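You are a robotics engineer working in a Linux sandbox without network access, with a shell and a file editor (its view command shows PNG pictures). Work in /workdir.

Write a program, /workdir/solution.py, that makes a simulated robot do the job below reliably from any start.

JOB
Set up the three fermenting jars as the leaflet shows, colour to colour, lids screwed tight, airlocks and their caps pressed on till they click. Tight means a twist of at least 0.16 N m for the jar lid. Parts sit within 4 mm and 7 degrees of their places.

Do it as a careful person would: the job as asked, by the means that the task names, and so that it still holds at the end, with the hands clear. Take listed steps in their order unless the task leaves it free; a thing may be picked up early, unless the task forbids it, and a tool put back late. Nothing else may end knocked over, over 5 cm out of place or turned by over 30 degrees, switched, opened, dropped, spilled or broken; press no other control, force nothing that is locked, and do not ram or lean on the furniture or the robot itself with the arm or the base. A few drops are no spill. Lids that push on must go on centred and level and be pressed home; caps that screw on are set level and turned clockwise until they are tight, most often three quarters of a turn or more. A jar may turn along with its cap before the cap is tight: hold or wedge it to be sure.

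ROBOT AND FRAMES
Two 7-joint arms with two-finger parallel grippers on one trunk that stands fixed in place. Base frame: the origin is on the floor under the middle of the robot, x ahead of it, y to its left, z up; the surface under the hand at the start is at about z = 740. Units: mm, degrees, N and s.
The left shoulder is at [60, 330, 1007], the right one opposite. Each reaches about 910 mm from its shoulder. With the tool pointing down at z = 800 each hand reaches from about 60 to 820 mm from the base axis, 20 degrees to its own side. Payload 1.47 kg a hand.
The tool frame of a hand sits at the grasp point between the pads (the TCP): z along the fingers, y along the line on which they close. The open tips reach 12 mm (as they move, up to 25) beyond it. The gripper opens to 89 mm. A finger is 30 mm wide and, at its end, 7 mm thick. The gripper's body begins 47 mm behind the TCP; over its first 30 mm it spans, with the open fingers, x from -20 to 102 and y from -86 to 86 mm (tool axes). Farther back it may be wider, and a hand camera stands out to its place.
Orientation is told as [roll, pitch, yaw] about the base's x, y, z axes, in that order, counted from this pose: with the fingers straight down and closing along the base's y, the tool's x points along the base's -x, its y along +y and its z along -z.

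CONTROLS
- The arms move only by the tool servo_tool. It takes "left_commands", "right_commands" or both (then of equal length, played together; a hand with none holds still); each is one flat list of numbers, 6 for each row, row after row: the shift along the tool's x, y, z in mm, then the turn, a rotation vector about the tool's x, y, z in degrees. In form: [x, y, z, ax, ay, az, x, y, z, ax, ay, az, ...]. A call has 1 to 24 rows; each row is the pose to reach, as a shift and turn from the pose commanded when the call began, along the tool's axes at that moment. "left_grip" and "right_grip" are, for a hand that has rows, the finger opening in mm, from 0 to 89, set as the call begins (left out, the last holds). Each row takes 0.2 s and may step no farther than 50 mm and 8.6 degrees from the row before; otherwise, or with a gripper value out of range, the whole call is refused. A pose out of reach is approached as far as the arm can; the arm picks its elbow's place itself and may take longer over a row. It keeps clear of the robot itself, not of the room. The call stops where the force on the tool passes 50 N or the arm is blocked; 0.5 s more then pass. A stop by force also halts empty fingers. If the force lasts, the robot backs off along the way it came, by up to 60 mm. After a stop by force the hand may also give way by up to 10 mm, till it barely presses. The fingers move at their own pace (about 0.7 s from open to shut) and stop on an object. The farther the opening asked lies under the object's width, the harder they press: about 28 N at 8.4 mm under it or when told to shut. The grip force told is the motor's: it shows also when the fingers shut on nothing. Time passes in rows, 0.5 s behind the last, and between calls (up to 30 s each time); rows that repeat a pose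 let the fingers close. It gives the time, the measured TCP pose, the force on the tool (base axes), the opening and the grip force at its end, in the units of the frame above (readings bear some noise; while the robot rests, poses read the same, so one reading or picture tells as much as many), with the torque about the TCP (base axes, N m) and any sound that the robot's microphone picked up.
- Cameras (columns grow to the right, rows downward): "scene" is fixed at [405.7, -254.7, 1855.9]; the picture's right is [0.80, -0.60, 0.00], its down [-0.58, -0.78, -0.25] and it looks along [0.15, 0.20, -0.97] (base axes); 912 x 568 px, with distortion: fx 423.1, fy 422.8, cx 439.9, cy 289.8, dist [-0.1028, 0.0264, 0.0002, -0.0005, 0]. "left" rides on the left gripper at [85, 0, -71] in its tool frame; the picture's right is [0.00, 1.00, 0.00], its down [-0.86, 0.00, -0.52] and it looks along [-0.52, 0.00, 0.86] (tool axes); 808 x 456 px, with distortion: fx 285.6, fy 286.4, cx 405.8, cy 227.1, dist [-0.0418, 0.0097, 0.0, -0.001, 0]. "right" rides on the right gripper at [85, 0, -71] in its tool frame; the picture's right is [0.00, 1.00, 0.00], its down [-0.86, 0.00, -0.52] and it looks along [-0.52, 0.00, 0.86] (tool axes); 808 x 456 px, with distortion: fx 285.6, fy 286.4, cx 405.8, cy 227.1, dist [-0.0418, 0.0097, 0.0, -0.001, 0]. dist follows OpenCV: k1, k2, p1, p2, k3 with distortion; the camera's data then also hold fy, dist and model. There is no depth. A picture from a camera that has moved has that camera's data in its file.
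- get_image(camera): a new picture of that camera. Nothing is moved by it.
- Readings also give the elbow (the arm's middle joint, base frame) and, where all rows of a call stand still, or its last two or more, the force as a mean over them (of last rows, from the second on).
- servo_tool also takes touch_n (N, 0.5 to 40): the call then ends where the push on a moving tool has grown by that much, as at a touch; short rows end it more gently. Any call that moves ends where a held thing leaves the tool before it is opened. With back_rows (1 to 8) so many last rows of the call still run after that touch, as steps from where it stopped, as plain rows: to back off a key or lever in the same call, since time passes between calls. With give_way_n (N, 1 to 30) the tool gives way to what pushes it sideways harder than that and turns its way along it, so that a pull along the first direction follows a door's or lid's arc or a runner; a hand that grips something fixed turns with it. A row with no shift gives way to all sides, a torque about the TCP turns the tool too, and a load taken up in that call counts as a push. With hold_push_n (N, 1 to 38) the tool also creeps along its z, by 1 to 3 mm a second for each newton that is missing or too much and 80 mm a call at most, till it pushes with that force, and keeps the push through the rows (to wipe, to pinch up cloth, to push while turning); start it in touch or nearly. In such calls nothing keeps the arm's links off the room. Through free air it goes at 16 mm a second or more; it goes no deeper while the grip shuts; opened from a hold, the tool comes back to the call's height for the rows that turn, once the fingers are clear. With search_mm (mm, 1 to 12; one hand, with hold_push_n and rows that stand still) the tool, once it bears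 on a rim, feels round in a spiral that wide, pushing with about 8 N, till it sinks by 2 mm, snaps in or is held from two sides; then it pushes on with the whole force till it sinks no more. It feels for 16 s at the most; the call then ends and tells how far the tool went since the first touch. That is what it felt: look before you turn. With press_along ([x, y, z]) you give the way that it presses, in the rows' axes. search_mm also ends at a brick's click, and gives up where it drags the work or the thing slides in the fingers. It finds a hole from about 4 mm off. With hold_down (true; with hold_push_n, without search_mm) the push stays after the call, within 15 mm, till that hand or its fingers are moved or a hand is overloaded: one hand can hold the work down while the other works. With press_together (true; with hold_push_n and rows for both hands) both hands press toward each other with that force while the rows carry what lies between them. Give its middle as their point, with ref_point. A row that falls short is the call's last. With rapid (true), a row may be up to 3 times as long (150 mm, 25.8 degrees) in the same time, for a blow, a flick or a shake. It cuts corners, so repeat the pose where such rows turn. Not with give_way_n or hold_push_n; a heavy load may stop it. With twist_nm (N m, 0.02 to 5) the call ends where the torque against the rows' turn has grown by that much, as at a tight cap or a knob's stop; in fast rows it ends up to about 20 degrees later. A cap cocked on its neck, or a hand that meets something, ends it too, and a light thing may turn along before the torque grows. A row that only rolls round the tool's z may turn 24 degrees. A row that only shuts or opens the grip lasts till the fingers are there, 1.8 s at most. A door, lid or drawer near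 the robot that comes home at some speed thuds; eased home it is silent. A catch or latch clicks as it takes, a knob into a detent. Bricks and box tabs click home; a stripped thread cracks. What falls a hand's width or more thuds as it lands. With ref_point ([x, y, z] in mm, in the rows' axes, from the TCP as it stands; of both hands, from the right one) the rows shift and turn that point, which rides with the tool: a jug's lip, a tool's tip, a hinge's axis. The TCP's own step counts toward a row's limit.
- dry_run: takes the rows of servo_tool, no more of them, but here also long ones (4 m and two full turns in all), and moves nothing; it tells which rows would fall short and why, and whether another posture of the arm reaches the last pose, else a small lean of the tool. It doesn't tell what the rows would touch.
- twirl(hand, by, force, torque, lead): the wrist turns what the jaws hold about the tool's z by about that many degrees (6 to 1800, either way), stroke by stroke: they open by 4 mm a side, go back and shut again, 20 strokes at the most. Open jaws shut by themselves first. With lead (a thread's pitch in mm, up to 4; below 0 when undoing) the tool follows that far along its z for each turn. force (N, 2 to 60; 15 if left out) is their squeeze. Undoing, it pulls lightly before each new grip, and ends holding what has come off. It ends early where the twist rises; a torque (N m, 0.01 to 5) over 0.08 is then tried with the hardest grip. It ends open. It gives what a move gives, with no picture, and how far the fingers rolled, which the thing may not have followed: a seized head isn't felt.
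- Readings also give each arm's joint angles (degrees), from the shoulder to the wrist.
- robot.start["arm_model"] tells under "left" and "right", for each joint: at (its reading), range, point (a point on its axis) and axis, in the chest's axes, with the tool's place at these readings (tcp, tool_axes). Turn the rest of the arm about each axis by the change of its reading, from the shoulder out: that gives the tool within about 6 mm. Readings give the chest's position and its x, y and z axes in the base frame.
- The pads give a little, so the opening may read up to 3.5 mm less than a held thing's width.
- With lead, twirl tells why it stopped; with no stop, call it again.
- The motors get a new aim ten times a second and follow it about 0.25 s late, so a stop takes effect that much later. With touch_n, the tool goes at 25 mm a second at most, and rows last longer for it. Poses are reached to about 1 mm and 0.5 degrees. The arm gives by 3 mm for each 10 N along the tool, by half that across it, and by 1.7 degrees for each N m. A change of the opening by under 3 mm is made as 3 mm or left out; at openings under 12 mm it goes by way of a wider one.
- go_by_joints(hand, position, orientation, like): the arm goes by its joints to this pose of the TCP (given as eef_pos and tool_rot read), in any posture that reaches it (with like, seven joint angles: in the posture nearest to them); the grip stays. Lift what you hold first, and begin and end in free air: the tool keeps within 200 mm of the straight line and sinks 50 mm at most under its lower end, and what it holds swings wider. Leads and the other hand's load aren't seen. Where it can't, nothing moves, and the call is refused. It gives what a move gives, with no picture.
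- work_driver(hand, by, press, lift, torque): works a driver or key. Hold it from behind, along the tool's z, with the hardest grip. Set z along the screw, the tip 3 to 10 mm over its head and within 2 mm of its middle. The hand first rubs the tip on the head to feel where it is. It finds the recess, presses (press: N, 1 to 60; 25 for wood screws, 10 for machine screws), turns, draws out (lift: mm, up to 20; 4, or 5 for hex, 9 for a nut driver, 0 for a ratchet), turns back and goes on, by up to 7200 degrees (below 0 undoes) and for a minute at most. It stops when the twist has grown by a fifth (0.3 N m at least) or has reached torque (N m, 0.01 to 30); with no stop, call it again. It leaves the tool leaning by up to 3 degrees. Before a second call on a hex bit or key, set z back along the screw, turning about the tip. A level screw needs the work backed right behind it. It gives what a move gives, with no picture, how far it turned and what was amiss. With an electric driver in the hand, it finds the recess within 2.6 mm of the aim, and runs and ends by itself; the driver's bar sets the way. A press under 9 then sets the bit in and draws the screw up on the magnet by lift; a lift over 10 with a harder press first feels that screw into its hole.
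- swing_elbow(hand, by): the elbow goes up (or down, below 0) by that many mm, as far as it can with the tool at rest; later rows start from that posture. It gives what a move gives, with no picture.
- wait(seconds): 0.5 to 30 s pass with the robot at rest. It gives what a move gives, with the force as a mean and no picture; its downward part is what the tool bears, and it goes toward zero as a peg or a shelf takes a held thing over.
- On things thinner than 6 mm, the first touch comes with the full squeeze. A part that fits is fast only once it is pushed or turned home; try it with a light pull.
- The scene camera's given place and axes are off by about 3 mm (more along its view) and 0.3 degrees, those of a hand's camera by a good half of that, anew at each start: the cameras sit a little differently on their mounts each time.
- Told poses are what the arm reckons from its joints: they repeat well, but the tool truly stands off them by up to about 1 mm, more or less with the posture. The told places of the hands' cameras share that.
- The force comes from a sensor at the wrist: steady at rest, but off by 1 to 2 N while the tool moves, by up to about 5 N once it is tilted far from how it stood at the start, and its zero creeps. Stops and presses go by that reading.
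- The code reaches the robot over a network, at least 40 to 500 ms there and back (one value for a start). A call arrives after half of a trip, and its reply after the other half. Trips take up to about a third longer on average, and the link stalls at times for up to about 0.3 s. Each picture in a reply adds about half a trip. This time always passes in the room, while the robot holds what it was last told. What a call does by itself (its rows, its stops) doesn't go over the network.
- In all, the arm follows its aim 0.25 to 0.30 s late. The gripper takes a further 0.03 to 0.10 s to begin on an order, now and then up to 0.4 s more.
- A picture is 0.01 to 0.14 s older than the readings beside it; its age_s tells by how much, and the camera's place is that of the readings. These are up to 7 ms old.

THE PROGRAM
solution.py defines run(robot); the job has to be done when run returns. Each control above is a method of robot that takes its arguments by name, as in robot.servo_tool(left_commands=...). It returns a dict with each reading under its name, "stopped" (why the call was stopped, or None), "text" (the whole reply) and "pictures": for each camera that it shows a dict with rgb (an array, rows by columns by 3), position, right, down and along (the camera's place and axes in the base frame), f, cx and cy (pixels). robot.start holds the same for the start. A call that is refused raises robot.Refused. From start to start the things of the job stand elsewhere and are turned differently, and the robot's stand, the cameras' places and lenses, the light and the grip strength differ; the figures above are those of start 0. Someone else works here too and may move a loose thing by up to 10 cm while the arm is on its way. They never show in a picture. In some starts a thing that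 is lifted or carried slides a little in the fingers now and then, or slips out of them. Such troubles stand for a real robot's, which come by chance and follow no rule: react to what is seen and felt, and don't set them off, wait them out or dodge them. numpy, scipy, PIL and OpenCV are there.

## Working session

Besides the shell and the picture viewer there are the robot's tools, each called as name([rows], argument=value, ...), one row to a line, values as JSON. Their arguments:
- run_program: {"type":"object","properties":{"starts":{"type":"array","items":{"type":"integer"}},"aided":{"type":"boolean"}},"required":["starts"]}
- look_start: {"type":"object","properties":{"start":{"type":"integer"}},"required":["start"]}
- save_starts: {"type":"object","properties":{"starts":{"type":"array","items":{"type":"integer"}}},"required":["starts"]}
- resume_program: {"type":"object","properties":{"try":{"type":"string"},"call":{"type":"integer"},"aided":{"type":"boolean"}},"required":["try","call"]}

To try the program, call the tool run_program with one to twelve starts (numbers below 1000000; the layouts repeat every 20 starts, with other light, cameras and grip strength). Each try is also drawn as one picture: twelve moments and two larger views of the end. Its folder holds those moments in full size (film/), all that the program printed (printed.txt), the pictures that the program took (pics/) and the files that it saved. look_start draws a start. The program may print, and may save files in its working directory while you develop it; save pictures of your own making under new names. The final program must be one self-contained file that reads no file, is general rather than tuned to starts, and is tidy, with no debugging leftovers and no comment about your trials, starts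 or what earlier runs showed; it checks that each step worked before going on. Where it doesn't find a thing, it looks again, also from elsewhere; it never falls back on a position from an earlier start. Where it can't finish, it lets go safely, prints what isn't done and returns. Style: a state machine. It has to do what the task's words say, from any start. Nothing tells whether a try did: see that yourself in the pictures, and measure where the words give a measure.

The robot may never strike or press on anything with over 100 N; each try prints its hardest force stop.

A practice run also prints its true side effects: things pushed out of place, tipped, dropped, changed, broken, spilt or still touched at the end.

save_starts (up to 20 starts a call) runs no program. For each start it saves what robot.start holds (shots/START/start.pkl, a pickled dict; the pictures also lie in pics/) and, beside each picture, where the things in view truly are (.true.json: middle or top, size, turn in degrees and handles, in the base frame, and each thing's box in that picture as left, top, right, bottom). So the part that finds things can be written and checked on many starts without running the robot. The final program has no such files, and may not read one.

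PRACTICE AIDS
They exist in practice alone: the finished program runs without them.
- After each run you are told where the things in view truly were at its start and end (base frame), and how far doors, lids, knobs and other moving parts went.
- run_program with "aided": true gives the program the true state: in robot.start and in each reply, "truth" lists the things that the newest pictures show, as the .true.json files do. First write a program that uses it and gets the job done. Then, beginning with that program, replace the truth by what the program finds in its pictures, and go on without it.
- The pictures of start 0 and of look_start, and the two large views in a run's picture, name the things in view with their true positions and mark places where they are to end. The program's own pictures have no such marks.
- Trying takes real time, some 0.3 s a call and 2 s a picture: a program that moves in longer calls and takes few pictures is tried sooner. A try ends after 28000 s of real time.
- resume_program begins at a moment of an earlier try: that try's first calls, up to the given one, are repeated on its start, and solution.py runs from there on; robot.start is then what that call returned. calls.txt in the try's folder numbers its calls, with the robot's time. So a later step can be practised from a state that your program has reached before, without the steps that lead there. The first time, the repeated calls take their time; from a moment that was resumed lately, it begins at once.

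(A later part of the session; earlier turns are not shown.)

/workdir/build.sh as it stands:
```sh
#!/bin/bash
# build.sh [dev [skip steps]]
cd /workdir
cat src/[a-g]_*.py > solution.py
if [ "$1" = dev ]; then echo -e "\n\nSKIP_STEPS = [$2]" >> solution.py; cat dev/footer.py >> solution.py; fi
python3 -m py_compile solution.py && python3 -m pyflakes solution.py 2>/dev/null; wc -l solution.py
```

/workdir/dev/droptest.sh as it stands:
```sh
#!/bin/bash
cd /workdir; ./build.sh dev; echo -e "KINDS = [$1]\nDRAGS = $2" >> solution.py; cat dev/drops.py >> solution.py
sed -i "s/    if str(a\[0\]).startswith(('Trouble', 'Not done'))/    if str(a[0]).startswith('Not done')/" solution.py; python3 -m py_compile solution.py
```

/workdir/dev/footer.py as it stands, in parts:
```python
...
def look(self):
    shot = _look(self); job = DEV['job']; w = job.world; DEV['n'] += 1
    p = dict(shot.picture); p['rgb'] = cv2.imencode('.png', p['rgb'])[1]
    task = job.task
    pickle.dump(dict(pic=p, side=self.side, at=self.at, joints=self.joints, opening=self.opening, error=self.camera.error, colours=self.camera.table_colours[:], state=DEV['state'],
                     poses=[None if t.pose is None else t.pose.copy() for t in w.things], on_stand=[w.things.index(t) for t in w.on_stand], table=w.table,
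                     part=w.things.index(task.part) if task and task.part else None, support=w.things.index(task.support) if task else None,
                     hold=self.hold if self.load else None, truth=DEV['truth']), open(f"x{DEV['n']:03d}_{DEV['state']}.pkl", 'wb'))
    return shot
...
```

```bash
cd /workdir; cat src/d_world.py src/f_plan.py
```

```text
# ---------------------------------------------------------------- what is where

FOUND = 0.2     # the least score of a thing that is there
SHARP = 0.45    # the edge score that tells so even where glare hides its colour
MOVED_BY = 130.0
NEARLY_STILL = np.array([2, 2, 0.01, 0.01, 0.01, 1])
IN_POCKET = np.array([0.5, 0.5, 0.3, 0.01, 0.01, 2])
IN_PLACE = np.array([1, 1, 0.5, 1, 1, 2])


def square(centre, reach):
    return np.array([(middle - reach, middle + reach) for middle in centre[:2]])


class World:
    """The things of the job, as far as they have been found."""

    def __init__(self):
        self.leaflet, self.rack = Thing("leaflet", LEAFLET), Thing("rack", RACK)
        self.stand = Thing("stand", STAND)
        self.jars = [Thing(FILLINGS[c] + " jar", jar_shape(c)) for c in COLOURS]
        self.weights = [Thing("weight", WEIGHT) for _ in COLOURS]
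        self.lids = [Thing(c + " lid", lid_shape(c)) for c in COLOURS]
        self.cups = [Thing(c + " airlock", cup_shape(c)) for c in COLOURS]
        self.bells = [Thing("bell", BELL) for _ in COLOURS]
        self.caps = [Thing(c + " cap", cap_shape(c)) for c in COLOURS]
        self.slate, self.tamper = Thing("slate", SLATE), Thing("tamper", TAMPER)
        self.parts = [*self.jars, *self.weights, *self.lids, *self.cups, *self.bells, *self.caps,
                      self.slate, self.tamper]
        self.things = [self.leaflet, self.stand, self.rack, *self.parts]
        self.on_stand = []
        self.table = np.array([(150.0, 1150.0), (-900.0, 900.0)])

    def known(self, *besides):
        return [thing for thing in self.things if thing.pose is not None and thing not in besides]

    def missing(self):
        return [thing for thing in (self.stand, *self.parts) if thing.pose is None]

    def seek_leaflet(self, shots):
        """Finds the leaning sheet as a gap in the table's colour, and then by its edges."""
        sheet = apply(LEAFLET.rest, [(x, 0, z) for x in np.linspace(-195, 195, 7) for z in (15, 50, 150)])
        before = [(x, -20, 0) for x in np.linspace(-200, 200, 9)]
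        beside = [(x, 0, 0) for x in (-260, -235, 235, 260)]
        places = table_grid(*(self.table - [(0, 100), (-180, 180)]), 15).reshape(-1, 3)

        def table_at(points, yaw):
            return share_at(shots, "table", places[:, None] + apply(upright(0, yaw), points)).mean(1)

        yaws = np.arange(-120, -59, 6)
        shares = np.array([(1 - table_at(sheet, yaw)) ** 3 * table_at(before, yaw)
                           * (0.3 + table_at(beside, yaw)) for yaw in yaws])
        offers = []
        for _ in range(3):
            yaw_index, place_index = np.unravel_index(shares.argmax(), shares.shape)
            place, yaw = places[place_index], yaws[yaw_index]
            shares[:, norm(places - place) < 50] = 0
            for reach in (32, 12):
                shifts = table_grid(*square((0, 0), reach), reach / 8, 0).reshape(-1, 3)
                turns = yaw + np.linspace(-1, 1, 9) * reach / 4
                table = np.array([edge_scores(shots, LEAFLET, upright(place, angle) @ LEAFLET.rest, [], shifts)
                                  for angle in turns])
                yaw_index, shift_index = np.unravel_index(table.argmax(), table.shape)
                place, yaw = place + shifts[shift_index], turns[yaw_index]
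            offers.append((table.max(), upright(place, yaw) @ LEAFLET.rest))
        score, frame = max(offers, key=lambda offer: offer[0])
        if score > 1.5 * FOUND:
            self.leaflet.pose = frame

    def seek(self, things, shots, area=None, spare=3, fallen=False):
        """Gives those things that have no place the best free ones that the shots show."""
        things = [thing for thing in things if thing.pose is None]
        if not things:
            return
        area = self.table if area is None else area.clip(*self.table.T[..., None])
        others, offers = self.known(), []
        chart = Chart(shots, area, others)
        for shape, count in Counter(thing.shape for thing in things).items():
            for rest in (shape.rest, *(shape.falls if fallen else ())):
                for place in chart.seeds(shape, rest, count + spare):
                    offers.append((*match(shots, shape, rest, place, others), shape))
        for score, frame, shape in sorted(offers, key=lambda offer: -offer[0]):
            thing = next((t for t in things if t.shape is shape and t.pose is None), None)
            if thing and score > FOUND and self.is_free(shape, frame):
                thing.pose, thing.score = frame, score

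    def seek_all(self, shots):
        if self.leaflet.pose is None:
            self.seek_leaflet(shots)
        self.seek([self.stand], shots)
        for spare in (2, 5, 9):
            self.seek([self.rack, *self.parts], shots, spare=spare)

    def is_free(self, shape, frame):
        points = apply(frame, np.vstack([(shape.points + shape.middle) / 2, shape.middle]))
        return all(other.distance(points).min() > 0 for other in self.known())

    def calibrate(self, shots):
        """Fits the things near a camera and its place on its mount together."""
        looks = [(thing, [shot for shot in shots if norm(thing.middle - shot.place) < 420], ON_TABLE)
                 for thing in self.known(self.leaflet, *self.on_stand)]
        adjust(looks, self.known(), [shots[0].camera], reaches=(3, 3, 2, 2, 1.5, 1.5))
        for shot in shots:
            shot.recalibrate()

    def measure(self, thing, shots, slack=ON_TABLE, axes=np.eye(3)):
        """Fits a thing anew where it is thought to be. Tells whether it is there."""
        before, others = thing.pose, self.known(thing)
        adjust([(thing, shots, slack)], others, axes=axes)
        thing.score = scores(shots, thing.shape, thing.pose, others)[0]
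        found = thing.score > FOUND or edge_scores(shots, thing.shape, thing.pose, others)[0] > SHARP
        if not found:
            thing.pose = before
        elif thing is self.stand:
            self.carry_along(before)
        return found

    def carry_along(self, before):
        """Moves the parts on the stand as the stand has moved from an earlier pose."""
        for part in self.on_stand:
            part.pose = self.stand.pose @ inverse(before) @ part.pose

    def follow(self, thing, shots):
        """Finds a loose thing where it was or where it has been moved. Tells whether it did."""
        if self.measure(thing, shots):
            return True
        before, fallen = thing.pose, thing.fallen
        area = square(thing.middle, MOVED_BY + thing.shape.size)
        riders = self.on_stand if thing is self.stand else []
        poses = [rider.pose for rider in riders]
        for unknown in (thing, *riders):
            unknown.pose = None
        self.seek([thing], shots, area, fallen=fallen)
        found = thing.pose is not None
        if not found:
            thing.pose = before
        for rider, frame in zip(riders, poses):
            rider.pose = thing.pose @ inverse(before) @ frame
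        return found

    def locate(self, support, shots):
        """Measures the stand, and a part on it. Tells whether the stand is where it was."""
        found, height = self.measure(self.stand, shots, NEARLY_STILL), support.pose[2, 3]
        if support is not self.stand and self.measure(support, shots, IN_POCKET):
            support.pose[2, 3] = height
        return found

    def sits(self, part, shots, *besides):
        """Whether the shots show a part on the stand where it should be, and upright."""
        self.measure(self.stand, shots, NEARLY_STILL)
        trial, others = Thing("trial", part.shape), self.known(part, *besides)
        trial.pose = part.pose
        adjust([(trial, shots, IN_PLACE)], others)
        part.score = scores(shots, part.shape, trial.pose, others)[0]
        return (part.score > 0.75 * FOUND and norm(trial.middle - part.middle) < 3
                and angle_between(trial.pose[:3, 2], UP) < 4)

    def shows_well(self, shot, thing):
        return worth(shot, thing.shape, thing.pose, self.known(thing)) > 0.5 / 330 ** 2

    def refresh(self, shot, *besides):
        """Keeps track of the loose things that a picture shows well."""
        for thing in self.known(self.leaflet, *self.on_stand, *besides):
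            if self.shows_well(shot, thing):
                self.follow(thing, [shot])

    def review(self, shots, area):
        """Forgets the loose parts that no longer show, and seeks the missing ones, fallen or not."""
        for part in self.known(self.leaflet, self.stand, self.rack, *self.on_stand):
            good = [shot for shot in shots if self.shows_well(shot, part)]
            if len(good) > 1 and not self.measure(part, good):
                part.pose = None
        self.seek(self.missing(), shots, area, spare=6, fallen=True)

    def clearance(self, points, *besides):
        """How far each set of points stays from the things, up to 30 mm."""
        flat = points.reshape(-1, 3)
        distances = np.full(len(flat), 30.0)
        for thing in self.known(*besides):
            extent = apply(thing.pose, thing.shape.points)
            near = np.flatnonzero(flat[:, 2] < extent[:, 2].max() + 30)
            for axis in (0, 1):
                near = near[abs(flat[near, axis] - thing.middle[axis]) < thing.shape.size + 30]
            margin = 12 if thing is self.leaflet else 0
            distances[near] = np.minimum(distances[near], thing.distance(flat[near]) - margin)
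        return distances.reshape(points.shape[:-1]).min(-1)

    def roof(self, points, *besides):
        """The height at which points pass over everything, even if it has been moved a little."""
        roof = np.full(len(points), TABLE + 30)
        for thing in self.known(self.leaflet, *besides):
            top = apply(thing.pose, thing.shape.points)[:, 2].max()
            near = norm(points[:, :2] - thing.middle[:2]) < thing.shape.size + 80
            roof[near] = roof[near].clip(top + 14)
        if self.leaflet.pose is not None:
            ground = upright(self.leaflet.pose[:3, 3], heading(self.leaflet.pose[:3, 0]))
            x, y, _ = apply(inverse(ground), points).T
            slope = np.where(abs(x) < 245, TABLE + ((y + 25) * np.tan(np.radians(60))).clip(0, 290), 0)
            roof = np.maximum(roof, slope)
        return roof


# ---------------------------------------------------------------- grips and plans

TILTS = (0, 15, -15, 30, -30, 45, -45, 55)
HOVER = 65.0
PLAY = 14.0
RELAY_COST = 3.0
DRAG = 26.0


def grips(width, height, tilts=TILTS, depth=0.0, aside=10.0):
    """Grips in which the axis meets the pads at a height, and at a depth from their tips.

    With no depth, that is the height of the fingers' lowest corner, and tilted fingers reach
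    aside of the axis.
    """
    poses = []
    for tilt in tilts:
        axes, off = turn((0, tilt, 0)) @ TOOL_DOWN, 0 if depth else aside * np.clip(tilt / 20, -1, 1)
        lift = 0 if depth else (15 - abs(off)) * abs(np.sin(np.radians(tilt)))
        poses.append(pose(UP * (height + lift) - axes @ (-off, 0, fingertip(width) - depth), axes))
    return Grips(width, np.array(poses))


def grips_all_round(width, height, depth=5.0, yaw=0):
    """Grips from every side, with the middle or a corner of the pads."""
    return Grips(width, np.array([upright(0, yaw) @ grip @ pose((aside, 0, 0))
                                  for grip in grips(width, height, range(-180, 180, 5), depth).poses
                                  for aside in (0, -7, 7, -11, 11)]))


@dataclass(frozen=True, eq=False)
class Fitting:
    """How a part is held and how it goes into its place. Heights count from that place."""

    grips: Grips
    rescues: list           # the grips that pick it up after a fall, or out of a corner
    entry: float            # where it begins to go in
    seated: float           # below which it is in
    drop: float = 0.0       # where the fingers are about to meet the rim and let it slide down
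    touch: float = 5.0      # the force that tells that it is down
    push: bool = False      # whether it may be pressed home while it is held
    screws: bool = False
    top: float = 0.0        # where fingers press on it, if it has to click


JAR_FITTING = Fitting(grips(55.4, 48, depth=12), [grips_all_round(55.4, 36, 14)],
                      entry=18, seated=6, touch=6)
WEIGHT_FITTING = Fitting(grips(13.8, 15.5), [grips_all_round(36, 5.5)],
                         entry=28.5, seated=19, drop=14.5, touch=4)
LID_FITTING = Fitting(grips(52, 2.5), [grips_all_round(52, 7)], entry=12.5, seated=9, screws=True)
LID_SCREWING = grips(52, 2.5, tilts=[0])
CUP_FITTING = Fitting(grips(33.6, 49, (-45, -60, -35, -90, -105, 90, 105, 120, 135), depth=6),
                      [grips_all_round(33.6, height, 6) for height in (49, 33, 65)],
                      entry=9.5, seated=4.5, push=True, top=71.8)
BELL_FITTING = Fitting(grips(18.8, 22), [grips_all_round(18.8, 23, 4)],
                       entry=38.5, seated=23.5, drop=18, touch=4)
CAP_FITTING = Fitting(grips(39.4, 2.5), [grips_all_round(39.4, 3, 4)],
                      entry=9, seated=5.5, touch=12, top=11.5)
SLATE_FITTING = Fitting(grips(5.8, 47, depth=10),
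                        [grips_all_round(5.8, 43, 12), grips_all_round(45.6, 29, 4, yaw=90)],
                        entry=18, seated=9)
TAMPER_FITTING = Fitting(grips(24, 107, depth=10), [grips_all_round(18, 62, 7)], entry=18, seated=8)


def nearest_stance(shape, frame, near):
    """A frame, turned about its z to lie nearest to another while the shape looks the same."""
    axes = (inverse(frame) @ near)[:3, :3]
    yaw = heading((turn(swing(axes[:, 2], UP)) @ axes)[:, 0])
    return frame @ upright(0, round(yaw / shape.period) * shape.period if shape.period else yaw)


# Tool poses (grips x turns of the part), and what each would cost each arm.
Options = namedtuple("Options", "grips frames costs")
# An arm, its grip and the tool's poses. With a spot, that is where the part is set down.
Choice = namedtuple("Choice", "cost arm width grip frames spot", defaults=[None])


class Planner:
    """Chooses arms and grips that are within reach and clear of everything."""

    def __init__(self, world, arms):
        self.world, self.arms = world, arms

    def room(self, frames, opening, besides):
        """How far the hand stays from things at each pose; below zero if it meets table or wall."""
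        (_, back), (right, left) = self.world.table
        room = np.full(len(frames), -1.0)
        for first in range(0, len(frames), 64):
            points = placed(frames[first:first + 64], hand_points(round(opening)))
            inside = np.flatnonzero((points[..., 2].min(1) > TABLE + 1.5) & (points[..., 0].max(1) < back)
                                    & (points[..., 1].min(1) > right - 60) & (points[..., 1].max(1) < left + 60))
            if len(inside):
                room[first + inside] = self.world.clearance(points[inside], *besides)
        return room

    def options(self, part, frame, grips, play=PLAY, above=40, besides=()):
        """The ways to hold a part at a frame, with the hand free to open and to rise from there."""
        turns = np.array([upright(0, yaw) for yaw in range(0, 360, part.shape.period or 15)])
        frames = (frame @ turns)[None] @ grips.poses[:, None]
        raised = upright(UP * above) @ frames
        lean = angle_between(frames[..., :3, 2], -UP)
        costs = []
        for arm in self.arms:
            spare = np.minimum(arm.linkage.spare_reach(frames), arm.linkage.spare_reach(raised))
            twist = np.abs(arm.linkage.twist(frames))
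            across = -np.minimum(arm.sign * frames[..., 1, 3],
                                 arm.sign * (frames[..., 1, 3] - FLANGE * frames[..., 1, 2]))
            able = ((spare > REACH_MARGIN) & (twist < 152) & (across < 310) & (lean < 62)
                    & (np.abs(frames[..., 2, 1]) < 0.3))
            cost = ((lean / 38) ** 2 + 4 * frames[..., 2, 1] ** 2 + 0.4 * (twist / 150) ** 4
                    + 0.7 * np.exp(-spare.clip(0) / 15) + across.clip(0) / 400)
            costs.append(np.where(able, cost, np.inf))
        costs = np.array(costs)
        able = np.isfinite(costs).any(0)
        if able.any():
            room = self.room(frames[able], grips.width + play, (part, *besides))
            costs[:, able] += np.where(room > 2.5, 3 * np.exp(-room / 5), np.inf)
        return Options(grips, frames, costs)

    def leaving(self, task, part, grips):
        fitting = task.fitting
        return self.options(part, shifted(task.goal, UP * fitting.drop), grips, 8,
                            fitting.entry - fitting.drop + 12, [task.support])

    @staticmethod
    def least_costs(*ends):
        return sum(end.costs.min(2) for end in ends)

    def choose(self, *ends, only=None, rather=None):
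        """The cheapest arm and grip that serve all ends and that the joints allow."""
        for _ in range(40):
            totals = self.least_costs(*ends)
            totals[[only not in (None, arm) for arm in self.arms]] = np.inf
            totals[[rather is arm for arm in self.arms]] -= 0.4
            side, grip = np.unravel_index(totals.argmin(), totals.shape)
            if np.isinf(totals[side, grip]):
                break
            arm, turns = self.arms[side], [end.costs[side, grip].argmin() for end in ends]
            frames = [end.frames[grip, index] for end, index in zip(ends, turns)]
            for end, index, frame in zip(ends, turns, frames):
                if not arm.reaches(frame):
                    end.costs[side, grip, index] = np.inf
                    break
            else:
                width, poses = ends[0].grips
                return Choice(totals[side, grip], arm, width, poses[grip], frames)
        return None

    def spots(self, part, rest, count=8):
        """Poses of a resting part in easy reach, with bare table around them, and near the stand."""
        places = table_grid((400, 661), (-400, 401), 20).reshape(-1, 3)
        free = np.min([thing.distance(places + 8 * UP) for thing in self.world.known(part)], 0)
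        free -= part.shape.size
        appeal = np.where(free > 12, free.clip(0, 90) - 0.1 * norm(places - self.world.stand.middle), -np.inf)
        for _ in range(count):
            if appeal.max() > -np.inf:
                place = places[appeal.argmax()]
                appeal[norm(places - place) < 100] = -np.inf
                yield from (upright(place, yaw) @ rest for yaw in resting_turns(part.shape, rest, 22))

    def set_downs(self, part, rest, grips, *ends, only=None):
        """The ways to leave a part on a free spot."""
        for spot in self.spots(part, rest):
            choice = self.choose(*ends, self.options(part, spot, grips, 9, 30), only=only)
            if choice:
                yield choice._replace(spot=choice.frames[-1] @ inverse(choice.grip))

    def resting_place(self, arm):
        """A pose on a free spot in which an arm can leave its load, as laid out if possible."""
        part = arm.load
        for rest in (*part.shape.landings, part.shape.resting(part.pose[:3, :3])):
            for choice in self.set_downs(part, rest, arm.grips, only=arm):
                return choice.spot
        raise Trouble(f"there is no room to leave the {part.name}")

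    def rescues(self, part, frame, fitting, rests):
        """The ways to bring a fallen part from a frame to one of some rests."""
        for rest, grips in itertools.product(rests, fitting.rescues):
            usable = np.isfinite(self.options(part, frame, grips).costs).any((0, 2))
            if usable.any():
                grips = grips._replace(poses=grips.poses[usable])
                yield from self.set_downs(part, rest, grips, self.options(part, frame, grips))

    def right(self, part, fitting):
        """A move that sets a fallen part up, or tips it that way, or lays it where that can be done."""
        better = [rest for rest in part.shape.landings if angle_between(rest[2, :3], UP) < part.tipped - 45]
        shifts = self.rescues(part, part.pose, fitting, [part.shape.resting(part.pose[:3, :3])])
        shifts = (shift for shift in shifts if any(self.rescues(part, shift.spot, fitting, better)))
        return next(itertools.chain(self.rescues(part, part.pose, fitting, better), shifts), None)

    def plan(self, task, part):
        """The first move on a part's way to its place."""
        if part.fallen:
            return self.right(part, task.fitting)
        grips = task.fitting.grips
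        start, end = self.options(part, part.pose, grips), self.leaving(task, part, grips)
        best = self.choose(start, end)
        limit = (best.cost if best else np.inf) - RELAY_COST
        if self.least_costs(start).min() + self.least_costs(end).min() < limit:
            stops = [self.options(part, spot, grips) for spot in self.spots(part, part.shape.rest)]
            costs = [self.least_costs(start, stop).min() + self.least_costs(stop, end).min()
                     for stop in stops]
            for index in np.argsort(costs)[:8]:
                first = self.choose(start, stops[index]) if costs[index] < limit else None
                second = first and self.choose(stops[index], end)
                if second and first.cost + second.cost < limit:
                    limit = first.cost + second.cost
                    best = first._replace(cost=limit + RELAY_COST,
                                          spot=first.frames[1] @ inverse(first.grip))
        if best is None and np.isfinite(end.costs).any():
            return next(self.rescues(part, part.pose, task.fitting, [part.shape.rest]), None)
        return best

    def drag(self, part):
        """Fingertips on top of a part, and the shift that draws it farthest from other things."""
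        points = apply(part.pose, part.shape.points)
        top = points[points[:, 2] > points[:, 2].max() - 1.5]
        top = np.r_[top[:, :2].mean(0), top[:, 2].max()]
        shifts = np.array(dots(DRAG, 0, 24))
        room = self.world.clearance(points + shifts[:, None], part)
        room += self.world.clearance(points + shifts[:, None] / 3, part)
        room -= 0.1 * norm(top + shifts - self.world.stand.middle)
        shift, tips = shifts[room.argmax()], grips(2, 0, TILTS[:7], aside=15)
        frame = upright(top - 0.2 * shift, heading(shift))
        start, end = (self.options(part, shifted(frame, by), tips, 0, 20) for by in (0, shift))
        return self.choose(start._replace(costs=start.costs + end.costs)), shift
```

```bash
cd /workdir; cat src/e_arm.py
```

```text
# ---------------------------------------------------------------- an arm

FLANGE, WRIST_OFFSET, ARM_LENGTH = 247.0, 76.0, 648.5
REACH_MARGIN = 6.0
PLAIN_POSTURE = [0, -5, 0, 115, 0, 70, 0]
IN_HAND = np.array([0.3, 0.1, 0.3, 0.1, 0.8, 0.1])
BODY = np.vstack([skin(piece, 16) for piece in BODY_PIECES]
                 + [dots(46, -back, 12) for back in range(160, 300, 22)])

# Poses of the tool in a part's frame, with the fingers shut to a width across its axis.
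Grips = namedtuple("Grips", "width poses")


@cache
def hand_points(opening):
    return np.vstack([BODY, *(skin(piece, 8) for piece in finger_pieces(opening))])


def placed(frames, points):
    """The points as each of the frames carries them (frames x points x 3)."""
    frames = np.asarray(frames)
    return points @ frames[..., :3, :3].swapaxes(-1, -2) + frames[..., None, :3, 3]


def line(start, end, step, sweep=None):
    """Poses from one to another, a step apart at most, turning by the sweep about the vertical."""
    (yaw, lean), (end_yaw, end_lean) = yaw_and_lean(start[:3, :3]), yaw_and_lean(end[:3, :3])
    sweep = wrap(end_yaw - yaw) if sweep is None else sweep
    shift = end[:3, 3] - start[:3, 3]
    count = int(1 + max(norm(shift) / step, np.hypot(sweep, norm(end_lean - lean)) / 7.5))
    return [pose(start[:3, 3] + share * shift,
                 tool_axes(yaw + share * sweep, lean + share * (end_lean - lean)))
            for share in np.arange(1, count + 1) / count]


class Linkage:
    """The joints of an arm: what it reaches, and how it will move to get there."""

    def __init__(self, start, side):
        model = start["arm_model"][side]
        chest = pose(start["chest position"], orthogonal(np.transpose(start["chest axes"])))
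        self.sign = 1 if side == "left" else -1
        self.places = apply(chest, model["point"])
        self.axes = unit(np.array(model["axis"]) @ chest[:3, :3].T)
        self.tool = chest @ pose(model["tcp"], orthogonal(np.transpose(model["tool_axes"])))
        self.readings, self.limits = np.array(model["at"]), np.array(model["range"]).T
        self.shoulder = self.places[0]

    def to_flange(self, frames):
        return frames[..., :3, 3] - FLANGE * frames[..., :3, 2] - self.shoulder

    def spare_reach(self, frames):
        span = self.to_flange(frames)
        along = np.sum(span * frames[..., :3, 2], -1)
        across = np.sqrt(np.sum(span ** 2, -1) - along ** 2)
        return ARM_LENGTH - np.hypot(along, across - WRIST_OFFSET)

    def twist(self, frames):
        """About how far the wrist is turned from the middle of its range."""
        x, z = frames[..., :3, 0], frames[..., :3, 2]
        level = x - (z - UP) * (x[..., 2] / (z[..., 2] - 1 - 1e-9))[..., None]
        return wrap(heading(level) - heading(self.to_flange(frames)))

    def within_reach(self, frame):
        """The pose, leant outward and at last drawn inward till the arm reaches it."""
        outward = unit(self.to_flange(frame) * (1, 1, 0))
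        lean = pose(axes=turn(0.5 * np.cross(outward, UP)))
        while self.spare_reach(frame) < REACH_MARGIN - 1:
            if angle_between(frame[:3, 2], -UP) < 60:
                frame = pose(frame[:3, 3], (lean @ frame)[:3, :3])
            else:
                frame = shifted(frame, -outward)
        return frame

    def untwisted(self, frame, limit=135):
        twist = self.twist(frame)
        return pose(frame[:3, 3], turn(UP * (np.clip(twist, -limit, limit) - twist)) @ frame[:3, :3])

    def chain(self, joints):
        """The tool's pose, and the places and the axes of the joints, at given readings."""
        axes, shift, places, directions = np.eye(3), np.zeros(3), [], []
        turns = turn(self.axes * (joints - self.readings)[:, None])
        for place, axis, own in zip(self.places, self.axes, turns):
            places.append(axes @ place + shift)
            directions.append(axes @ axis)
            axes = axes @ own
            shift = places[-1] - axes @ place
        return pose(shift, axes) @ self.tool, np.array(places), np.array(directions)

    def elbow_swing(self, places):
        """The elbow's angle from its highest place, the way it swings, and its radius."""
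        span = unit(places[4] - self.shoulder)
        out = places[3] - self.shoulder
        out = out - span * (out @ span)
        top = unit(UP - span * span[2])
        angle = np.degrees(np.arctan2(np.cross(out, top) @ span, out @ top))
        return angle, unit(np.cross(span, out)), norm(out)

    def follow(self, joints, goal, plain):
        """The joints after the least motion to a pose nearby, kept to the plain posture or not."""
        for _ in range(3):
            tool, places, axes = self.chain(joints)
            effects = np.vstack([np.cross(axes, tool[:3, 3] - places).T, 300 * axes.T,
                                 30 * plain * np.eye(7)[2]])
            errors = np.r_[goal[:3, 3] - tool[:3, 3],
                           300 * np.radians(turn_vector(goal[:3, :3] @ tool[:3, :3].T)),
                           30 * plain * np.radians(np.clip(-joints[2], -4, 4))]
            damped = effects @ effects.T + 15 ** 2 * np.eye(7)
            joints = joints + np.degrees(effects.T @ np.linalg.solve(damped, errors))
        return joints

    def forearm(self, joints):
        """The middles of balls, 50 mm in radius, that cover the wrist and the forearm."""
        _, places, axes = self.chain(joints)
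        along = unit(places[3] - places[4])
        along = axes[4] * np.sign(axes[4] @ along)
        return [places[4] + back * along + aside * axes[5]
                for back in range(0, 340, 55) for aside in (-45, 0, 45)]


class Arm:
    """An arm with its hand and camera, and what the hand holds."""

    def __init__(self, robot, side, world):
        self.robot, self.side, self.world = robot, side, world
        self.linkage, self.camera = Linkage(robot.start, side), Camera()
        self.sign = self.linkage.sign
        self.load = self.hold = None
        self.width, self.clicked = 0.0, False
        self.read(robot.start)
        self.aim = self.at

    def read(self, reply):
        side = self.side
        axes = Rotation.from_euler("xyz", reply[side + "_tool_rot"], degrees=True).as_matrix()
        self.at = pose(reply[side + "_eef_pos"], axes @ TOOL_DOWN)
        self.joints = np.array(reply[side + "_joint angles"])
        self.opening, self.force = reply[side + "_opening"], np.array(reply[side + "_wrist_force"])
        self.clicked |= any(word in str(reply.get("heard")) for word in ("snap", "click"))
        if self.load:
            self.load.pose = self.at @ self.hold
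        return reply

    def servo(self, frames, grip=None, **options):
        """Plays poses as rows. Tells why it was stopped, if it was."""
        rows = np.concatenate([step_between(self.aim, frame) for frame in frames])
        options[self.side + "_commands"] = rows.tolist()
        if grip is not None:
            options[self.side + "_grip"] = float(np.clip(grip, 0, 89))
        stopped = self.read(self.robot.servo_tool(**options))["stopped"]
        self.aim = self.at if stopped else frames[-1]
        return stopped

    def move(self, frames, grip=None):
        """Follows poses through free air, and keeps the elbow up and away from the room."""
        while frames:
            self.raise_elbow()
            rows = frames[:self.safe_rows(frames[:22])]
            frames = frames[len(rows):]
            stopped = self.servo(rows + rows[-1:] * (0 if frames else 2), grip)
            if not (stopped or frames) and 3 < self.shortfall() < 15:
                self.aim = self.at
                stopped = self.servo(line(self.aim, rows[-1], 20) + rows[-1:] * 2)
            if stopped or self.shortfall() > (15 if frames else 5):
                self.aim = self.at
                raise Trouble(f"the {self.side} arm did not get there ({stopped})")

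    def shortfall(self):
        return norm(self.at[:3, 3] - self.aim[:3, 3])

    def raise_elbow(self):
        places = self.linkage.chain(self.joints)[1]
        angle, _, radius = self.linkage.elbow_swing(places)
        if abs(angle) > 30 or self.sign * places[3, 1] > 410:
            drop = radius * (1 - np.cos(np.radians(angle)))
            self.read(self.robot.swing_elbow(hand=self.side, by=float(drop + 10)))

    def safe_rows(self, frames):
        joints = self.joints
        for count, frame in enumerate(frames):
            joints = self.linkage.follow(joints, frame, plain=False)
            places = self.linkage.chain(joints)[1]
            if count and (abs(self.linkage.elbow_swing(places)[0]) > 45
                          or self.sign * places[3, 1] > 450):
                return count
        return len(frames)

    def outline(self):
        """Points all over the hand and its load, in the tool's frame."""
        points = hand_points(round(self.opening))
        return np.vstack([points, apply(self.hold, self.load.shape.points)]) if self.load else points

    def route(self, goal, step=40.0):
        """Poses that lead up, across above everything, and down to the goal."""
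        linkage, start = self.linkage, self.aim
        wrist = self.sign * self.joints[6]
        sweep = (linkage.twist(goal) - wrist - wrap(linkage.twist(start) - wrist)
                 + heading(linkage.to_flange(goal)) - heading(linkage.to_flange(start)))
        ends = [start, goal]
        while True:
            across = [linkage.within_reach(frame) for frame in [ends[0], *line(*ends, step, sweep)]]
            points = placed(across, self.outline()[::3]).reshape(-1, 3)
            lack = np.max(self.world.roof(points, self.load) - points[:, 2])
            if lack < 2:
                break
            level = min(end[2, 3] for end in ends) + min(lack, 25)
            ends = [shifted(end, UP * max(level - end[2, 3], 0)) for end in ends]
        way = line(start, ends[0], step) + across if ends[0][2, 3] > start[2, 3] else across[1:]
        if ends[1][2, 3] > goal[2, 3]:
            near = shifted(goal, UP * min(ends[1][2, 3] - goal[2, 3], 50))
            way += [ends[1], *line(ends[1], near, step), *line(near, goal, 18)]
        return self.rows_through(way)

    def rows_through(self, frames):
        way = [self.aim, *map(self.linkage.within_reach, frames)]
        return [row for here, there in zip(way, way[1:]) for row in line(here, there, 48)]

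    def reaches(self, goal):
        """Whether the joints allow the way to a pose, with the forearm clear of things."""
        joints, balls = self.joints, []
        for frame in self.route(goal):
            joints = self.linkage.follow(joints, frame, plain=True)
            miss = step_between(self.linkage.chain(joints)[0], frame)
            low, high = self.linkage.limits
            if norm(miss) > 8 or np.any(joints < low + 8) or np.any(joints > high - 12) or joints[5] < 10:
                return False
            balls += self.linkage.forearm(joints)
        balls = np.array(balls)
        return balls[:, 2].min() > TABLE + 55 and all(
            thing.distance(balls).min() > 50 for thing in self.world.known(self.load))

    def go(self, goal, grip=None):
        self.move(self.route(goal, 32.0 if self.load else 45.0), grip)

    def step_to(self, goal):
        if self.linkage.spare_reach(goal) < 0:
            raise Trouble(f"the {self.side} arm is too short")
        self.move(line(self.aim, goal, 20))

    def rise(self, by):
        self.move(self.rows_through(line(self.aim, shifted(self.aim, UP * by), 20)))

    def back_off(self):
        """Rises a little from wherever the hand has come to rest, even if it leans on something."""
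        self.aim = self.at
        self.servo([shifted(self.aim, UP * 12)] * 3)
        self.aim = self.at

    def lower(self, goal, force, step=4.0):
        """Goes straight down to a pose, or till it touches with a force. Tells whether it did."""
        self.aim = self.at
        depth = self.at[2, 3] - goal[2, 3]
        frames = line(shifted(goal, UP * depth), goal, max(step, depth / 21))
        stopped = self.servo(frames + frames[-1:], touch_n=force)
        if stopped and "as much as was asked" in stopped:
            self.aim = shifted(goal, UP * (self.at[2, 3] - goal[2, 3]))
        elif stopped:
            raise Trouble(f"the {self.side} hand was stopped ({stopped})")
        return bool(stopped)

    def press(self):
        """Presses straight down, more firmly each time, till something clicks."""
        for force in (28, 38):
            if not self.clicked and not self.lower(shifted(self.aim, -force * UP), force, step=1.0):
                self.servo([shifted(self.aim, UP * (self.at[2, 3] - self.aim[2, 3]))] * 2)

    def drag(self, by):
        """Draws what lies under the fingertips along the table."""
        frames = line(self.aim, shifted(self.aim, by), 2)
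        self.servo([self.aim] * 4 + frames + frames[-1:] * 3, hold_push_n=4,
                   press_along=(-self.aim[2, :3]).tolist())
        self.aim = self.at

    def twirl(self, by, torque):
        """Turns what is between the fingers. Tells how far, and whether it ended at the torque."""
        reply = self.robot.twirl(hand=self.side, by=by, force=25, torque=torque, lead=3 * np.sign(by))
        self.read(reply)
        self.aim = self.at
        return abs(reply.get("fingers rolled", 0)), "torque asked" in str(reply["stopped"])

        self.servo([self.aim] * 2, opening)

    def take(self, part, grip, width):
        self.width = width
        self.set_grip(width - 10)
        if not self.holds():
            self.set_grip(max(self.opening, width) + 9)
            raise Trouble(f"the fingers missed the {part.name}")
        self.load, self.hold = part, inverse(grip)

    @property
    def grips(self):
        return Grips(self.width, inverse(self.hold)[None])

    def holds(self):
        return max(self.width - 5, 1.2) < self.opening < self.width + 3.5

    def let_go(self):
        self.load = None
        self.set_grip(self.opening + 9)

    def check_load(self, shot):
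        """Finds how the load sits in the fingers. Tells how far it has slid or turned."""
        part, axes, others = self.load, self.at[:3, :3], self.world.known(self.load)
        if not self.holds():
            raise Trouble(f"the {part.name} has left the fingers")
        slides = np.array([(x, 0, z) for x in range(-12, 13) for z in range(-8, 17)]) @ axes.T
        pads, angles = self.at @ pose(15 * UP), np.arange(-24, 25, 4)
        frames = [nudged(pads, (0, 0, 0, 0, angle, 0)) @ inverse(pads) @ part.pose for angle in angles]
        table = np.array([edge_scores([shot], part.shape, frame, others, slides) for frame in frames])
        table -= 0.008 * np.abs(slides[:, 2]) + 0.025 * norm(slides[:, :2]) + 0.01 * np.abs(angles)[:, None]
        angle, slide = np.unravel_index(table.argmax(), table.shape)
        part.pose = shifted(frames[angle], slides[slide])
        adjust([(part, [shot], IN_HAND)], others, axes=axes)
        before, self.hold = self.hold, inverse(self.at) @ part.pose
        return norm(step_between(inverse(before), inverse(self.hold)))

    def look(self):
        self.aim = self.at
        picture = self.robot.get_image(camera=self.side)["pictures"][self.side]
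        return Shot(picture, self.camera, self.opening)

    def view(self, point, yaw=None):
        """Takes a picture with the tool pointing down, at a point or as near above it as is safe."""
        yaw = yaw_and_lean(self.aim[:3, :3])[0] if yaw is None else yaw
        frame = self.linkage.within_reach(self.linkage.untwisted(pose(point, tool_axes(yaw))))
        points = apply(frame, self.outline())
        lack = np.max(self.world.roof(points, self.load) - points[:, 2], initial=0)
        self.go(shifted(frame, UP * lack))
        return self.look()

    def views_around(self, point, height):
        """Pictures of a place from three sides."""
        ahead = heading(point - self.linkage.shoulder) + 180
        return [self.view(np.r_[point[:2], TABLE + height], ahead + twist) for twist in (-120, 0, 120)]

    def straighten(self):
        """Brings the arm back to the plain posture, with its elbow over the line to the hand."""
        place = [480, 280 * self.sign, 1070]
        self.go(pose(place, tool_axes(180)))
        with suppress(self.robot.Refused):
            self.read(self.robot.go_by_joints(hand=self.side, position=place, orientation=[0, 0, 180],
                                              like=PLAIN_POSTURE))
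        self.aim = self.at

    def park(self):
        goal = pose((470, 460 * self.sign, 1010), tool_axes(180 + 18 * self.sign))
        if norm(self.aim[:3, 3] - goal[:3, 3]) > 20:
            if abs(self.joints[2]) > 55:
                self.straighten()
            self.go(goal)
```

```bash
cd /workdir; cat src/g_job.py
```

```text
# ---------------------------------------------------------------- the job

SURVEY = ((680, 380, 90), (620, 100, 90), (600, 70, 270), (680, 390, 270), (450, 290, 180))
TIGHT = 0.24
LEAST_TURN = 180.0
PATIENCE = 10


@dataclass(eq=False)
class Task:
    """One of some like parts is to go to a place on a support, after an earlier task."""

    parts: list
    support: Thing
    offset: tuple
    fitting: Fitting
    after: "Task" = None
    part: Thing = None
    placed: bool = False
    fast: bool = False
    done: bool = False
    turned: float = 0.0
    misses: int = 0
    doubts: int = 0
    searches: int = 0
    troubles: int = 0

    @property
    def goal(self):
        return self.support.pose @ pose(self.offset)

    @property
    def open(self):
        return not self.done and self.troubles < PATIENCE and (self.after is None or self.after.done)


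def leaflet_steps(world):
    """The tasks, step by step as the leaflet orders them."""
    columns = []
    for colour, jar, lid, cup, cap in zip(COLOURS, world.jars, world.lids, world.cups, world.caps):
        column = [Task([jar], world.stand, (POCKETS[colour], 0, 12), JAR_FITTING),
                  Task(world.weights, jar, (0, 0, 47.5), WEIGHT_FITTING),
                  Task([lid], jar, (0, 0, 64), LID_FITTING),
                  Task([cup], lid, (0, 0, 13.2), CUP_FITTING),
                  Task(world.bells, cup, (0, 0, 33.5), BELL_FITTING),
                  Task([cap], cup, (0, 0, 63), CAP_FITTING)]
        for earlier, later in zip(column, column[1:]):
            later.after = earlier
        columns.append(column)
    return [*zip(*columns), [Task([world.slate], world.stand, (SLOT, 0, 12), SLATE_FITTING)],
            [Task([world.tamper], world.stand, (HOLE, 0, 12), TAMPER_FITTING)]]


class Job:
    """The state machine. Each state does one thing, checks it and returns the next state."""

    def __init__(self, robot):
        self.robot, self.world = robot, World()
        self.arms = [Arm(robot, side, self.world) for side in ("left", "right")]
        self.planner = Planner(self.world, self.arms)
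        self.steps = leaflet_steps(self.world)
        self.arm, self.task = self.arms[0], None
        self.choice = self.spot = self.last_seen = None
        self.righting = self.reviewed = self.inspected = False
        self.surveys = 0

    def run(self):
        state = self.survey
        while state:
            try:
                state = state()
            except (Trouble, self.robot.Refused) as trouble:
                print("Trouble:", trouble)
                state = self.after_trouble(state)

    def after_trouble(self, state):
        if state == self.finish:
            return self.report
        if self.task is None:
            return self.survey if self.surveys < 4 else self.finish
        self.task.troubles += 1
        return self.recover if self.task.troubles < PATIENCE + 3 else self.finish

    def use(self, arm):
        """Gives an arm the table to itself."""
        for other in self.arms:
            if other is not arm:
                other.park()
        if abs(arm.joints[2]) > 65 and not arm.load:
            arm.straighten()
        self.arm = arm
        return arm

    def scan(self):
        """Pictures of the whole table, from other places each time."""
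        shift, shots = 45 * towards(140 * self.surveys) * (self.surveys > 0) + (0, -30, 0), []
        self.surveys += 1
        for arm in self.arms:
            self.use(arm).set_grip(89)
            shots += [arm.view(shift * (0.5, 1, 0) + (x, y * arm.sign, 1000), yaw * arm.sign)
                      for x, y, yaw in SURVEY]
        return shots

    def find_stand(self, support):
        """Measures the stand and a part on it anew, from three sides."""
        shots = self.arm.views_around(self.world.stand.middle, 240)
        self.world.follow(self.world.stand, shots)
        self.world.locate(support, shots)

    def locate(self, support, shot):
        if not self.world.locate(support, [shot]) and self.task.doubts < 2:
            self.task.doubts += 1
            self.find_stand(support)
            raise Trouble("the stand is not where it was")

    def note_placed(self, frame):
        task = self.task
        task.part.pose, task.placed, task.turned = frame, True, 0.0
        task.fast = not (task.fitting.screws or task.fitting.top)
        self.world.on_stand.append(task.part)

    def lose(self, part):
        self.last_seen, part.pose = part.middle, None

    # States that find things.

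    def survey(self):
        world = self.world
        for arm in self.arms:
            arm.straighten()
        shots = self.scan()
        world.table = Chart(shots, world.table, []).table_area()
        world.seek_all(shots)
        if world.stand.pose is None:
            raise Trouble("the stand is not to be seen")
        for arm in self.arms[::-1]:
            shots += self.use(arm).views_around(world.stand.middle, 160)
            world.calibrate([shot for shot in shots if shot.camera is arm.camera])
        world.seek_all(shots)
        for part in world.known(world.leaflet, world.stand):
            others = world.known(part)
            snap(part, best_shots(shots, part.shape, part.pose, others, 2), others)
        return self.choose

    def search(self):
        """Looks for a missing part near its last place, all over the table, and where it belongs."""
        world, task, place, self.last_seen = self.world, self.task, self.last_seen, None
        if place is not None:
            arm = min(self.arms, key=lambda arm: norm(place - arm.linkage.shoulder))
            self.use(arm).set_grip(89)
            shots, area = arm.views_around(place, 220), square(place, 300)
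        elif task.searches < 2:
            task.searches += 1
            shots, area = self.scan(), None
        elif task.searches == 2 and task.part and task.part.pose is None:
            task.searches += 1
            self.note_placed(task.goal)
            return self.verify
        else:
            task.troubles = PATIENCE
            return self.choose
        world.review(shots, area)
        self.reviewed = True
        return self.choose

    # States that bring a part to its place.

    def choose(self):
        """Takes up the next task. Within a step the far pockets come first."""
        if self.last_seen is not None:
            return self.search
        for step in self.steps:
            tasks = [task for task in step if task.open]
            if tasks:
                self.task = min(tasks, key=lambda task: (task.troubles // 4, -task.goal[0, 3]))
                return self.fasten if self.task.placed else self.plan
        return self.finish if self.inspected else self.inspect

    def plan(self):
        task, world = self.task, self.world
        parts = [part for part in task.parts if part.pose is not None and part not in world.on_stand]
        if not parts:
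            return self.search
        task.searches = 0
        plans = [(self.planner.plan(task, part), part) for part in parts]
        plans = [plan for plan in plans if plan[0]]
        if not plans:
            task.part = parts[task.troubles % len(parts)]
            if self.reviewed:
                return self.drag
            self.lose(task.part)
            return self.choose
        self.reviewed = False
        self.choice, task.part = min(plans, key=lambda plan: plan[0].cost + 10 * plan[1].fallen)
        self.spot, self.righting = self.choice.spot, task.part.fallen
        return self.approach

    def drag(self):
        """Draws a part that no grip can take away from what is next to it."""
        part, self.reviewed = self.task.part, False
        choice, shift = self.planner.drag(part)
        if choice is None:
            raise Trouble(f"no hand gets at the {part.name}")
        arm, frame = self.use(choice.arm), choice.frames[0]
        arm.go(shifted(frame, UP * 20), choice.width)
        self.lose(part)
        if arm.lower(shifted(frame, -6 * UP), 3, step=2):
            arm.drag(shift)
        arm.rise(HOVER)
        self.task.troubles += 1
        return self.choose

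    def approach(self):
        """Hovers over the part and looks whether it, and what lies around it, has been moved."""
        part, choice = self.task.part, self.choice
        arm, planned = self.use(choice.arm), choice.frames[0]
        arm.go(shifted(planned, UP * HOVER), choice.width + PLAY)
        shot = arm.look()
        if not self.world.follow(part, [shot]):
            self.lose(part)
            raise Trouble(f"the {part.name} is gone")
        self.world.refresh(shot, part)
        snap(part, [shot], self.world.known(part))
        frame = nearest_stance(part.shape, part.pose, planned @ inverse(choice.grip)) @ choice.grip
        if (norm(step_between(planned, frame)) > 9
                or self.planner.room([frame], choice.width + PLAY, [part])[0] < 1):
            raise Trouble(f"the {part.name}, or something beside it, has been moved")
        choice.frames[0] = frame
        return self.grasp

    def grasp(self):
        arm, part, frame = self.arm, self.task.part, self.choice.frames[0]
        arm.step_to(shifted(frame, UP * 40))
        if arm.lower(frame, 5):
            if arm.at[2, 3] > frame[2, 3] + 2:
                self.lose(part)
                raise Trouble(f"something is in the way of taking the {part.name}")
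            arm.rise(2)
        arm.take(part, self.choice.grip, self.choice.width)
        if arm.opening > arm.width + 1.5 and self.task.troubles < 3:
            arm.let_go()
            raise Trouble(f"the {part.name} sat askew in the fingers")
        return self.carry if self.spot is None else self.set_down

    def set_down(self):
        """Leaves the part on a free spot, from where a better grip can take it."""
        arm, part = self.arm, self.arm.load
        if self.spot is None:
            self.spot = self.planner.resting_place(arm)
        arm.go(shifted(self.spot @ inverse(arm.hold), UP * 22))
        shot = arm.look()
        slide = arm.check_load(shot)
        self.world.refresh(shot, part)
        if slide > 6 and self.task.open:
            self.spot = None
            raise Trouble(f"the {part.name} has slid in the fingers")
        frame = nearest_stance(part.shape, self.spot, part.pose) @ inverse(arm.hold)
        arm.step_to(shifted(frame, UP * 10))
        arm.lower(shifted(frame, -6 * UP), 4, step=2)
        arm.let_go()
        part.pose, self.spot = frame @ arm.hold, None
        if part.tipped > 10 or self.righting:
            self.task.troubles += 1
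            self.lose(part)
        arm.rise(HOVER)
        return self.choose

    def carry(self):
        arm, task, fitting = self.arm, self.task, self.task.fitting
        choice = self.planner.choose(self.planner.leaving(task, task.part, arm.grips), only=arm)
        if choice is None or arm.width != fitting.grips.width:
            task.troubles += 1
            return self.set_down
        arm.go(shifted(choice.frames[0], UP * (fitting.entry - fitting.drop + 12)))
        return self.seat

    def seat(self):
        """Sees how part and place lie to each other, and lowers the part in by touch."""
        arm, task, part, fitting = self.arm, self.task, self.task.part, self.task.fitting
        shot = arm.look()
        if arm.check_load(shot) > 8:
            raise Trouble(f"the {part.name} has slid in the fingers")
        self.locate(task.support, shot)
        aside = 0.75 * np.sqrt(task.misses) * towards(137.5 * task.misses)
        frame = shifted(nearest_stance(part.shape, task.goal, part.pose), aside) @ inverse(arm.hold)
        arm.step_to(shifted(frame, UP * (fitting.entry + 5)))
        arm.clicked = False
        touched = arm.lower(shifted(frame, UP * (fitting.drop or -4 - fitting.touch)), fitting.touch, step=2)
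        if part.pose[2, 3] > task.goal[2, 3] + fitting.seated or not (touched or fitting.drop):
            task.misses += 1
            arm.rise(task.goal[2, 3] + fitting.entry + 12 - part.pose[2, 3])
            if task.misses % 4:
                return self.seat
            self.find_stand(task.support)
            raise Trouble(f"the {part.name} does not go in")
        if fitting.push:
            arm.press()
        elif fitting.drop and touched:
            arm.rise(1.5)
        return self.release

    def release(self):
        arm, task, part = self.arm, self.task, self.task.part
        arm.let_go()
        height = part.pose[2, 3] - task.goal[2, 3] if task.fitting.screws else 0
        self.note_placed(nearest_stance(part.shape, task.goal, part.pose) @ pose(UP * height))
        task.fast |= arm.clicked and not task.fitting.screws
        arm.rise(HOVER)
        return self.fasten

    # States that make a part fast and check it.

    def fasten(self):
        if self.task.fast:
            return self.verify
        return self.screw if self.task.fitting.screws else self.press

    def hover_over_part(self, grips, play):
        """Brings a hand over a part on the stand. Gives the pose at which it meets the part."""
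        part = self.task.part
        choice = self.planner.choose(self.planner.options(part, part.pose, grips, play, 12), rather=self.arm)
        if choice is None:
            raise Trouble(f"no hand gets at the {part.name}")
        arm = self.use(choice.arm)
        arm.go(shifted(choice.frames[0], UP * 45), grips.width + play)
        self.locate(part, arm.look())
        return nearest_stance(part.shape, part.pose, choice.frames[0] @ inverse(choice.grip)) @ choice.grip

    def screw(self):
        task, lid = self.task, self.task.part
        frame = self.hover_over_part(LID_SCREWING, 9)
        arm = self.arm
        arm.step_to(shifted(frame, UP * 20))
        if arm.lower(frame, 5) and arm.at[2, 3] > frame[2, 3] + 2:
            raise Trouble(f"something is in the way of turning the {lid.name}")
        turned, tight = arm.twirl(720, TIGHT)
        task.turned += turned
        if tight and task.turned < LEAST_TURN:
            arm.twirl(-task.turned - 45, 2 * TIGHT)
            arm.set_grip(LID_SCREWING.width + 9)
            task.turned = 0.0
            raise Trouble(f"the {lid.name} jammed early")
        lid.pose[2, 3], task.fast = task.goal[2, 3], tight
        arm.rise(HOVER)
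        if not tight:
            raise Trouble(f"the {lid.name} is not tight yet")
        return self.verify

    def press(self):
        """Presses the part home from above with the fingertips."""
        task = self.task
        opening = 24 if task.fitting.push else 16
        frame = self.hover_over_part(grips(opening, task.fitting.top, TILTS[:5], aside=15), 0)
        arm = self.arm
        arm.step_to(shifted(frame, UP * 11))
        arm.clicked = False
        arm.lower(shifted(frame, -4 * UP), 5, step=2)
        arm.press()
        task.fast = arm.clicked or task.troubles > 1
        arm.rise(40)
        if not task.fast:
            raise Trouble(f"the {task.part.name} did not click")
        return self.verify

    def verify(self):
        """Looks whether the part sits in its place; if it seems not to, also from other sides."""
        arm, task, part, world = self.arm, self.task, self.task.part, self.world
        above = part.middle + UP * (part.shape.middle[2] + 70)
        around = [task.support] if task.fitting.drop else []
        if not (world.sits(part, [arm.view(above)], *around)
                or world.sits(part, arm.views_around(above, above[2] - TABLE), *around)):
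            world.on_stand.remove(part)
            task.placed = False
            if not world.measure(part, [arm.look()], FREE):
                self.lose(part)
            raise Trouble(f"the {part.name} does not sit in its place")
        task.done = task.fast
        return self.choose

    def inspect(self):
        """Looks over the stand once more, and takes up again what is not done or no longer sits."""
        self.inspected = True
        shots = self.arm.views_around(self.world.stand.middle, 260)
        for task in itertools.chain(*self.steps[-3:]):
            task.done = task.done and self.world.sits(task.part, shots)
        for task in itertools.chain(*self.steps):
            task.troubles, task.searches = min(task.troubles, PATIENCE // 2), 0
        return self.choose

    # States that end a trouble, or the job.

    def recover(self):
        arm = self.arm
        arm.back_off()
        if arm.load and not arm.holds():
            self.lose(arm.load)
            arm.load = None
        if arm.load:
            return self.carry if self.task.open and self.spot is None else self.set_down
        if arm.at[2, 3] < TABLE + 220:
            arm.rise(HOVER - 12)
        return self.choose

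    def finish(self):
        arm = self.arm
        if arm.load:
            arm.lower(shifted(arm.at, UP * (TABLE - arm.at[2, 3])), 4)
            arm.let_go()
        for arm in (arm, *self.arms):
            arm.park()
        return self.report

    def report(self):
        for task in (task for step in self.steps for task in step if not task.done):
            print(f"Not done: the {task.parts[0].name} for the {task.support.name}.")


def run(robot):
    Job(robot).run()
```

```bash
cd /workdir; sed -i 's/support=w.things.index(task.support) if task else None/support=w.things.index(task.support) if task and task.support in w.things else None/' dev/footer.py; dev/droptest.sh 5,2,1,4,3,6,7,0 0.3; tail -5 solution.py
```

```text
2070 solution.py
        task.dragged, task.part = 1, part
        print(f"## drag {part.name} from {part.middle} tipped {part.tipped:.0f} by {self.planner.drag(part)[1]}")
        return self.drag
    return _plan(self)
Job.survey, Job.carry, Job.plan = survey, carry, plan
```

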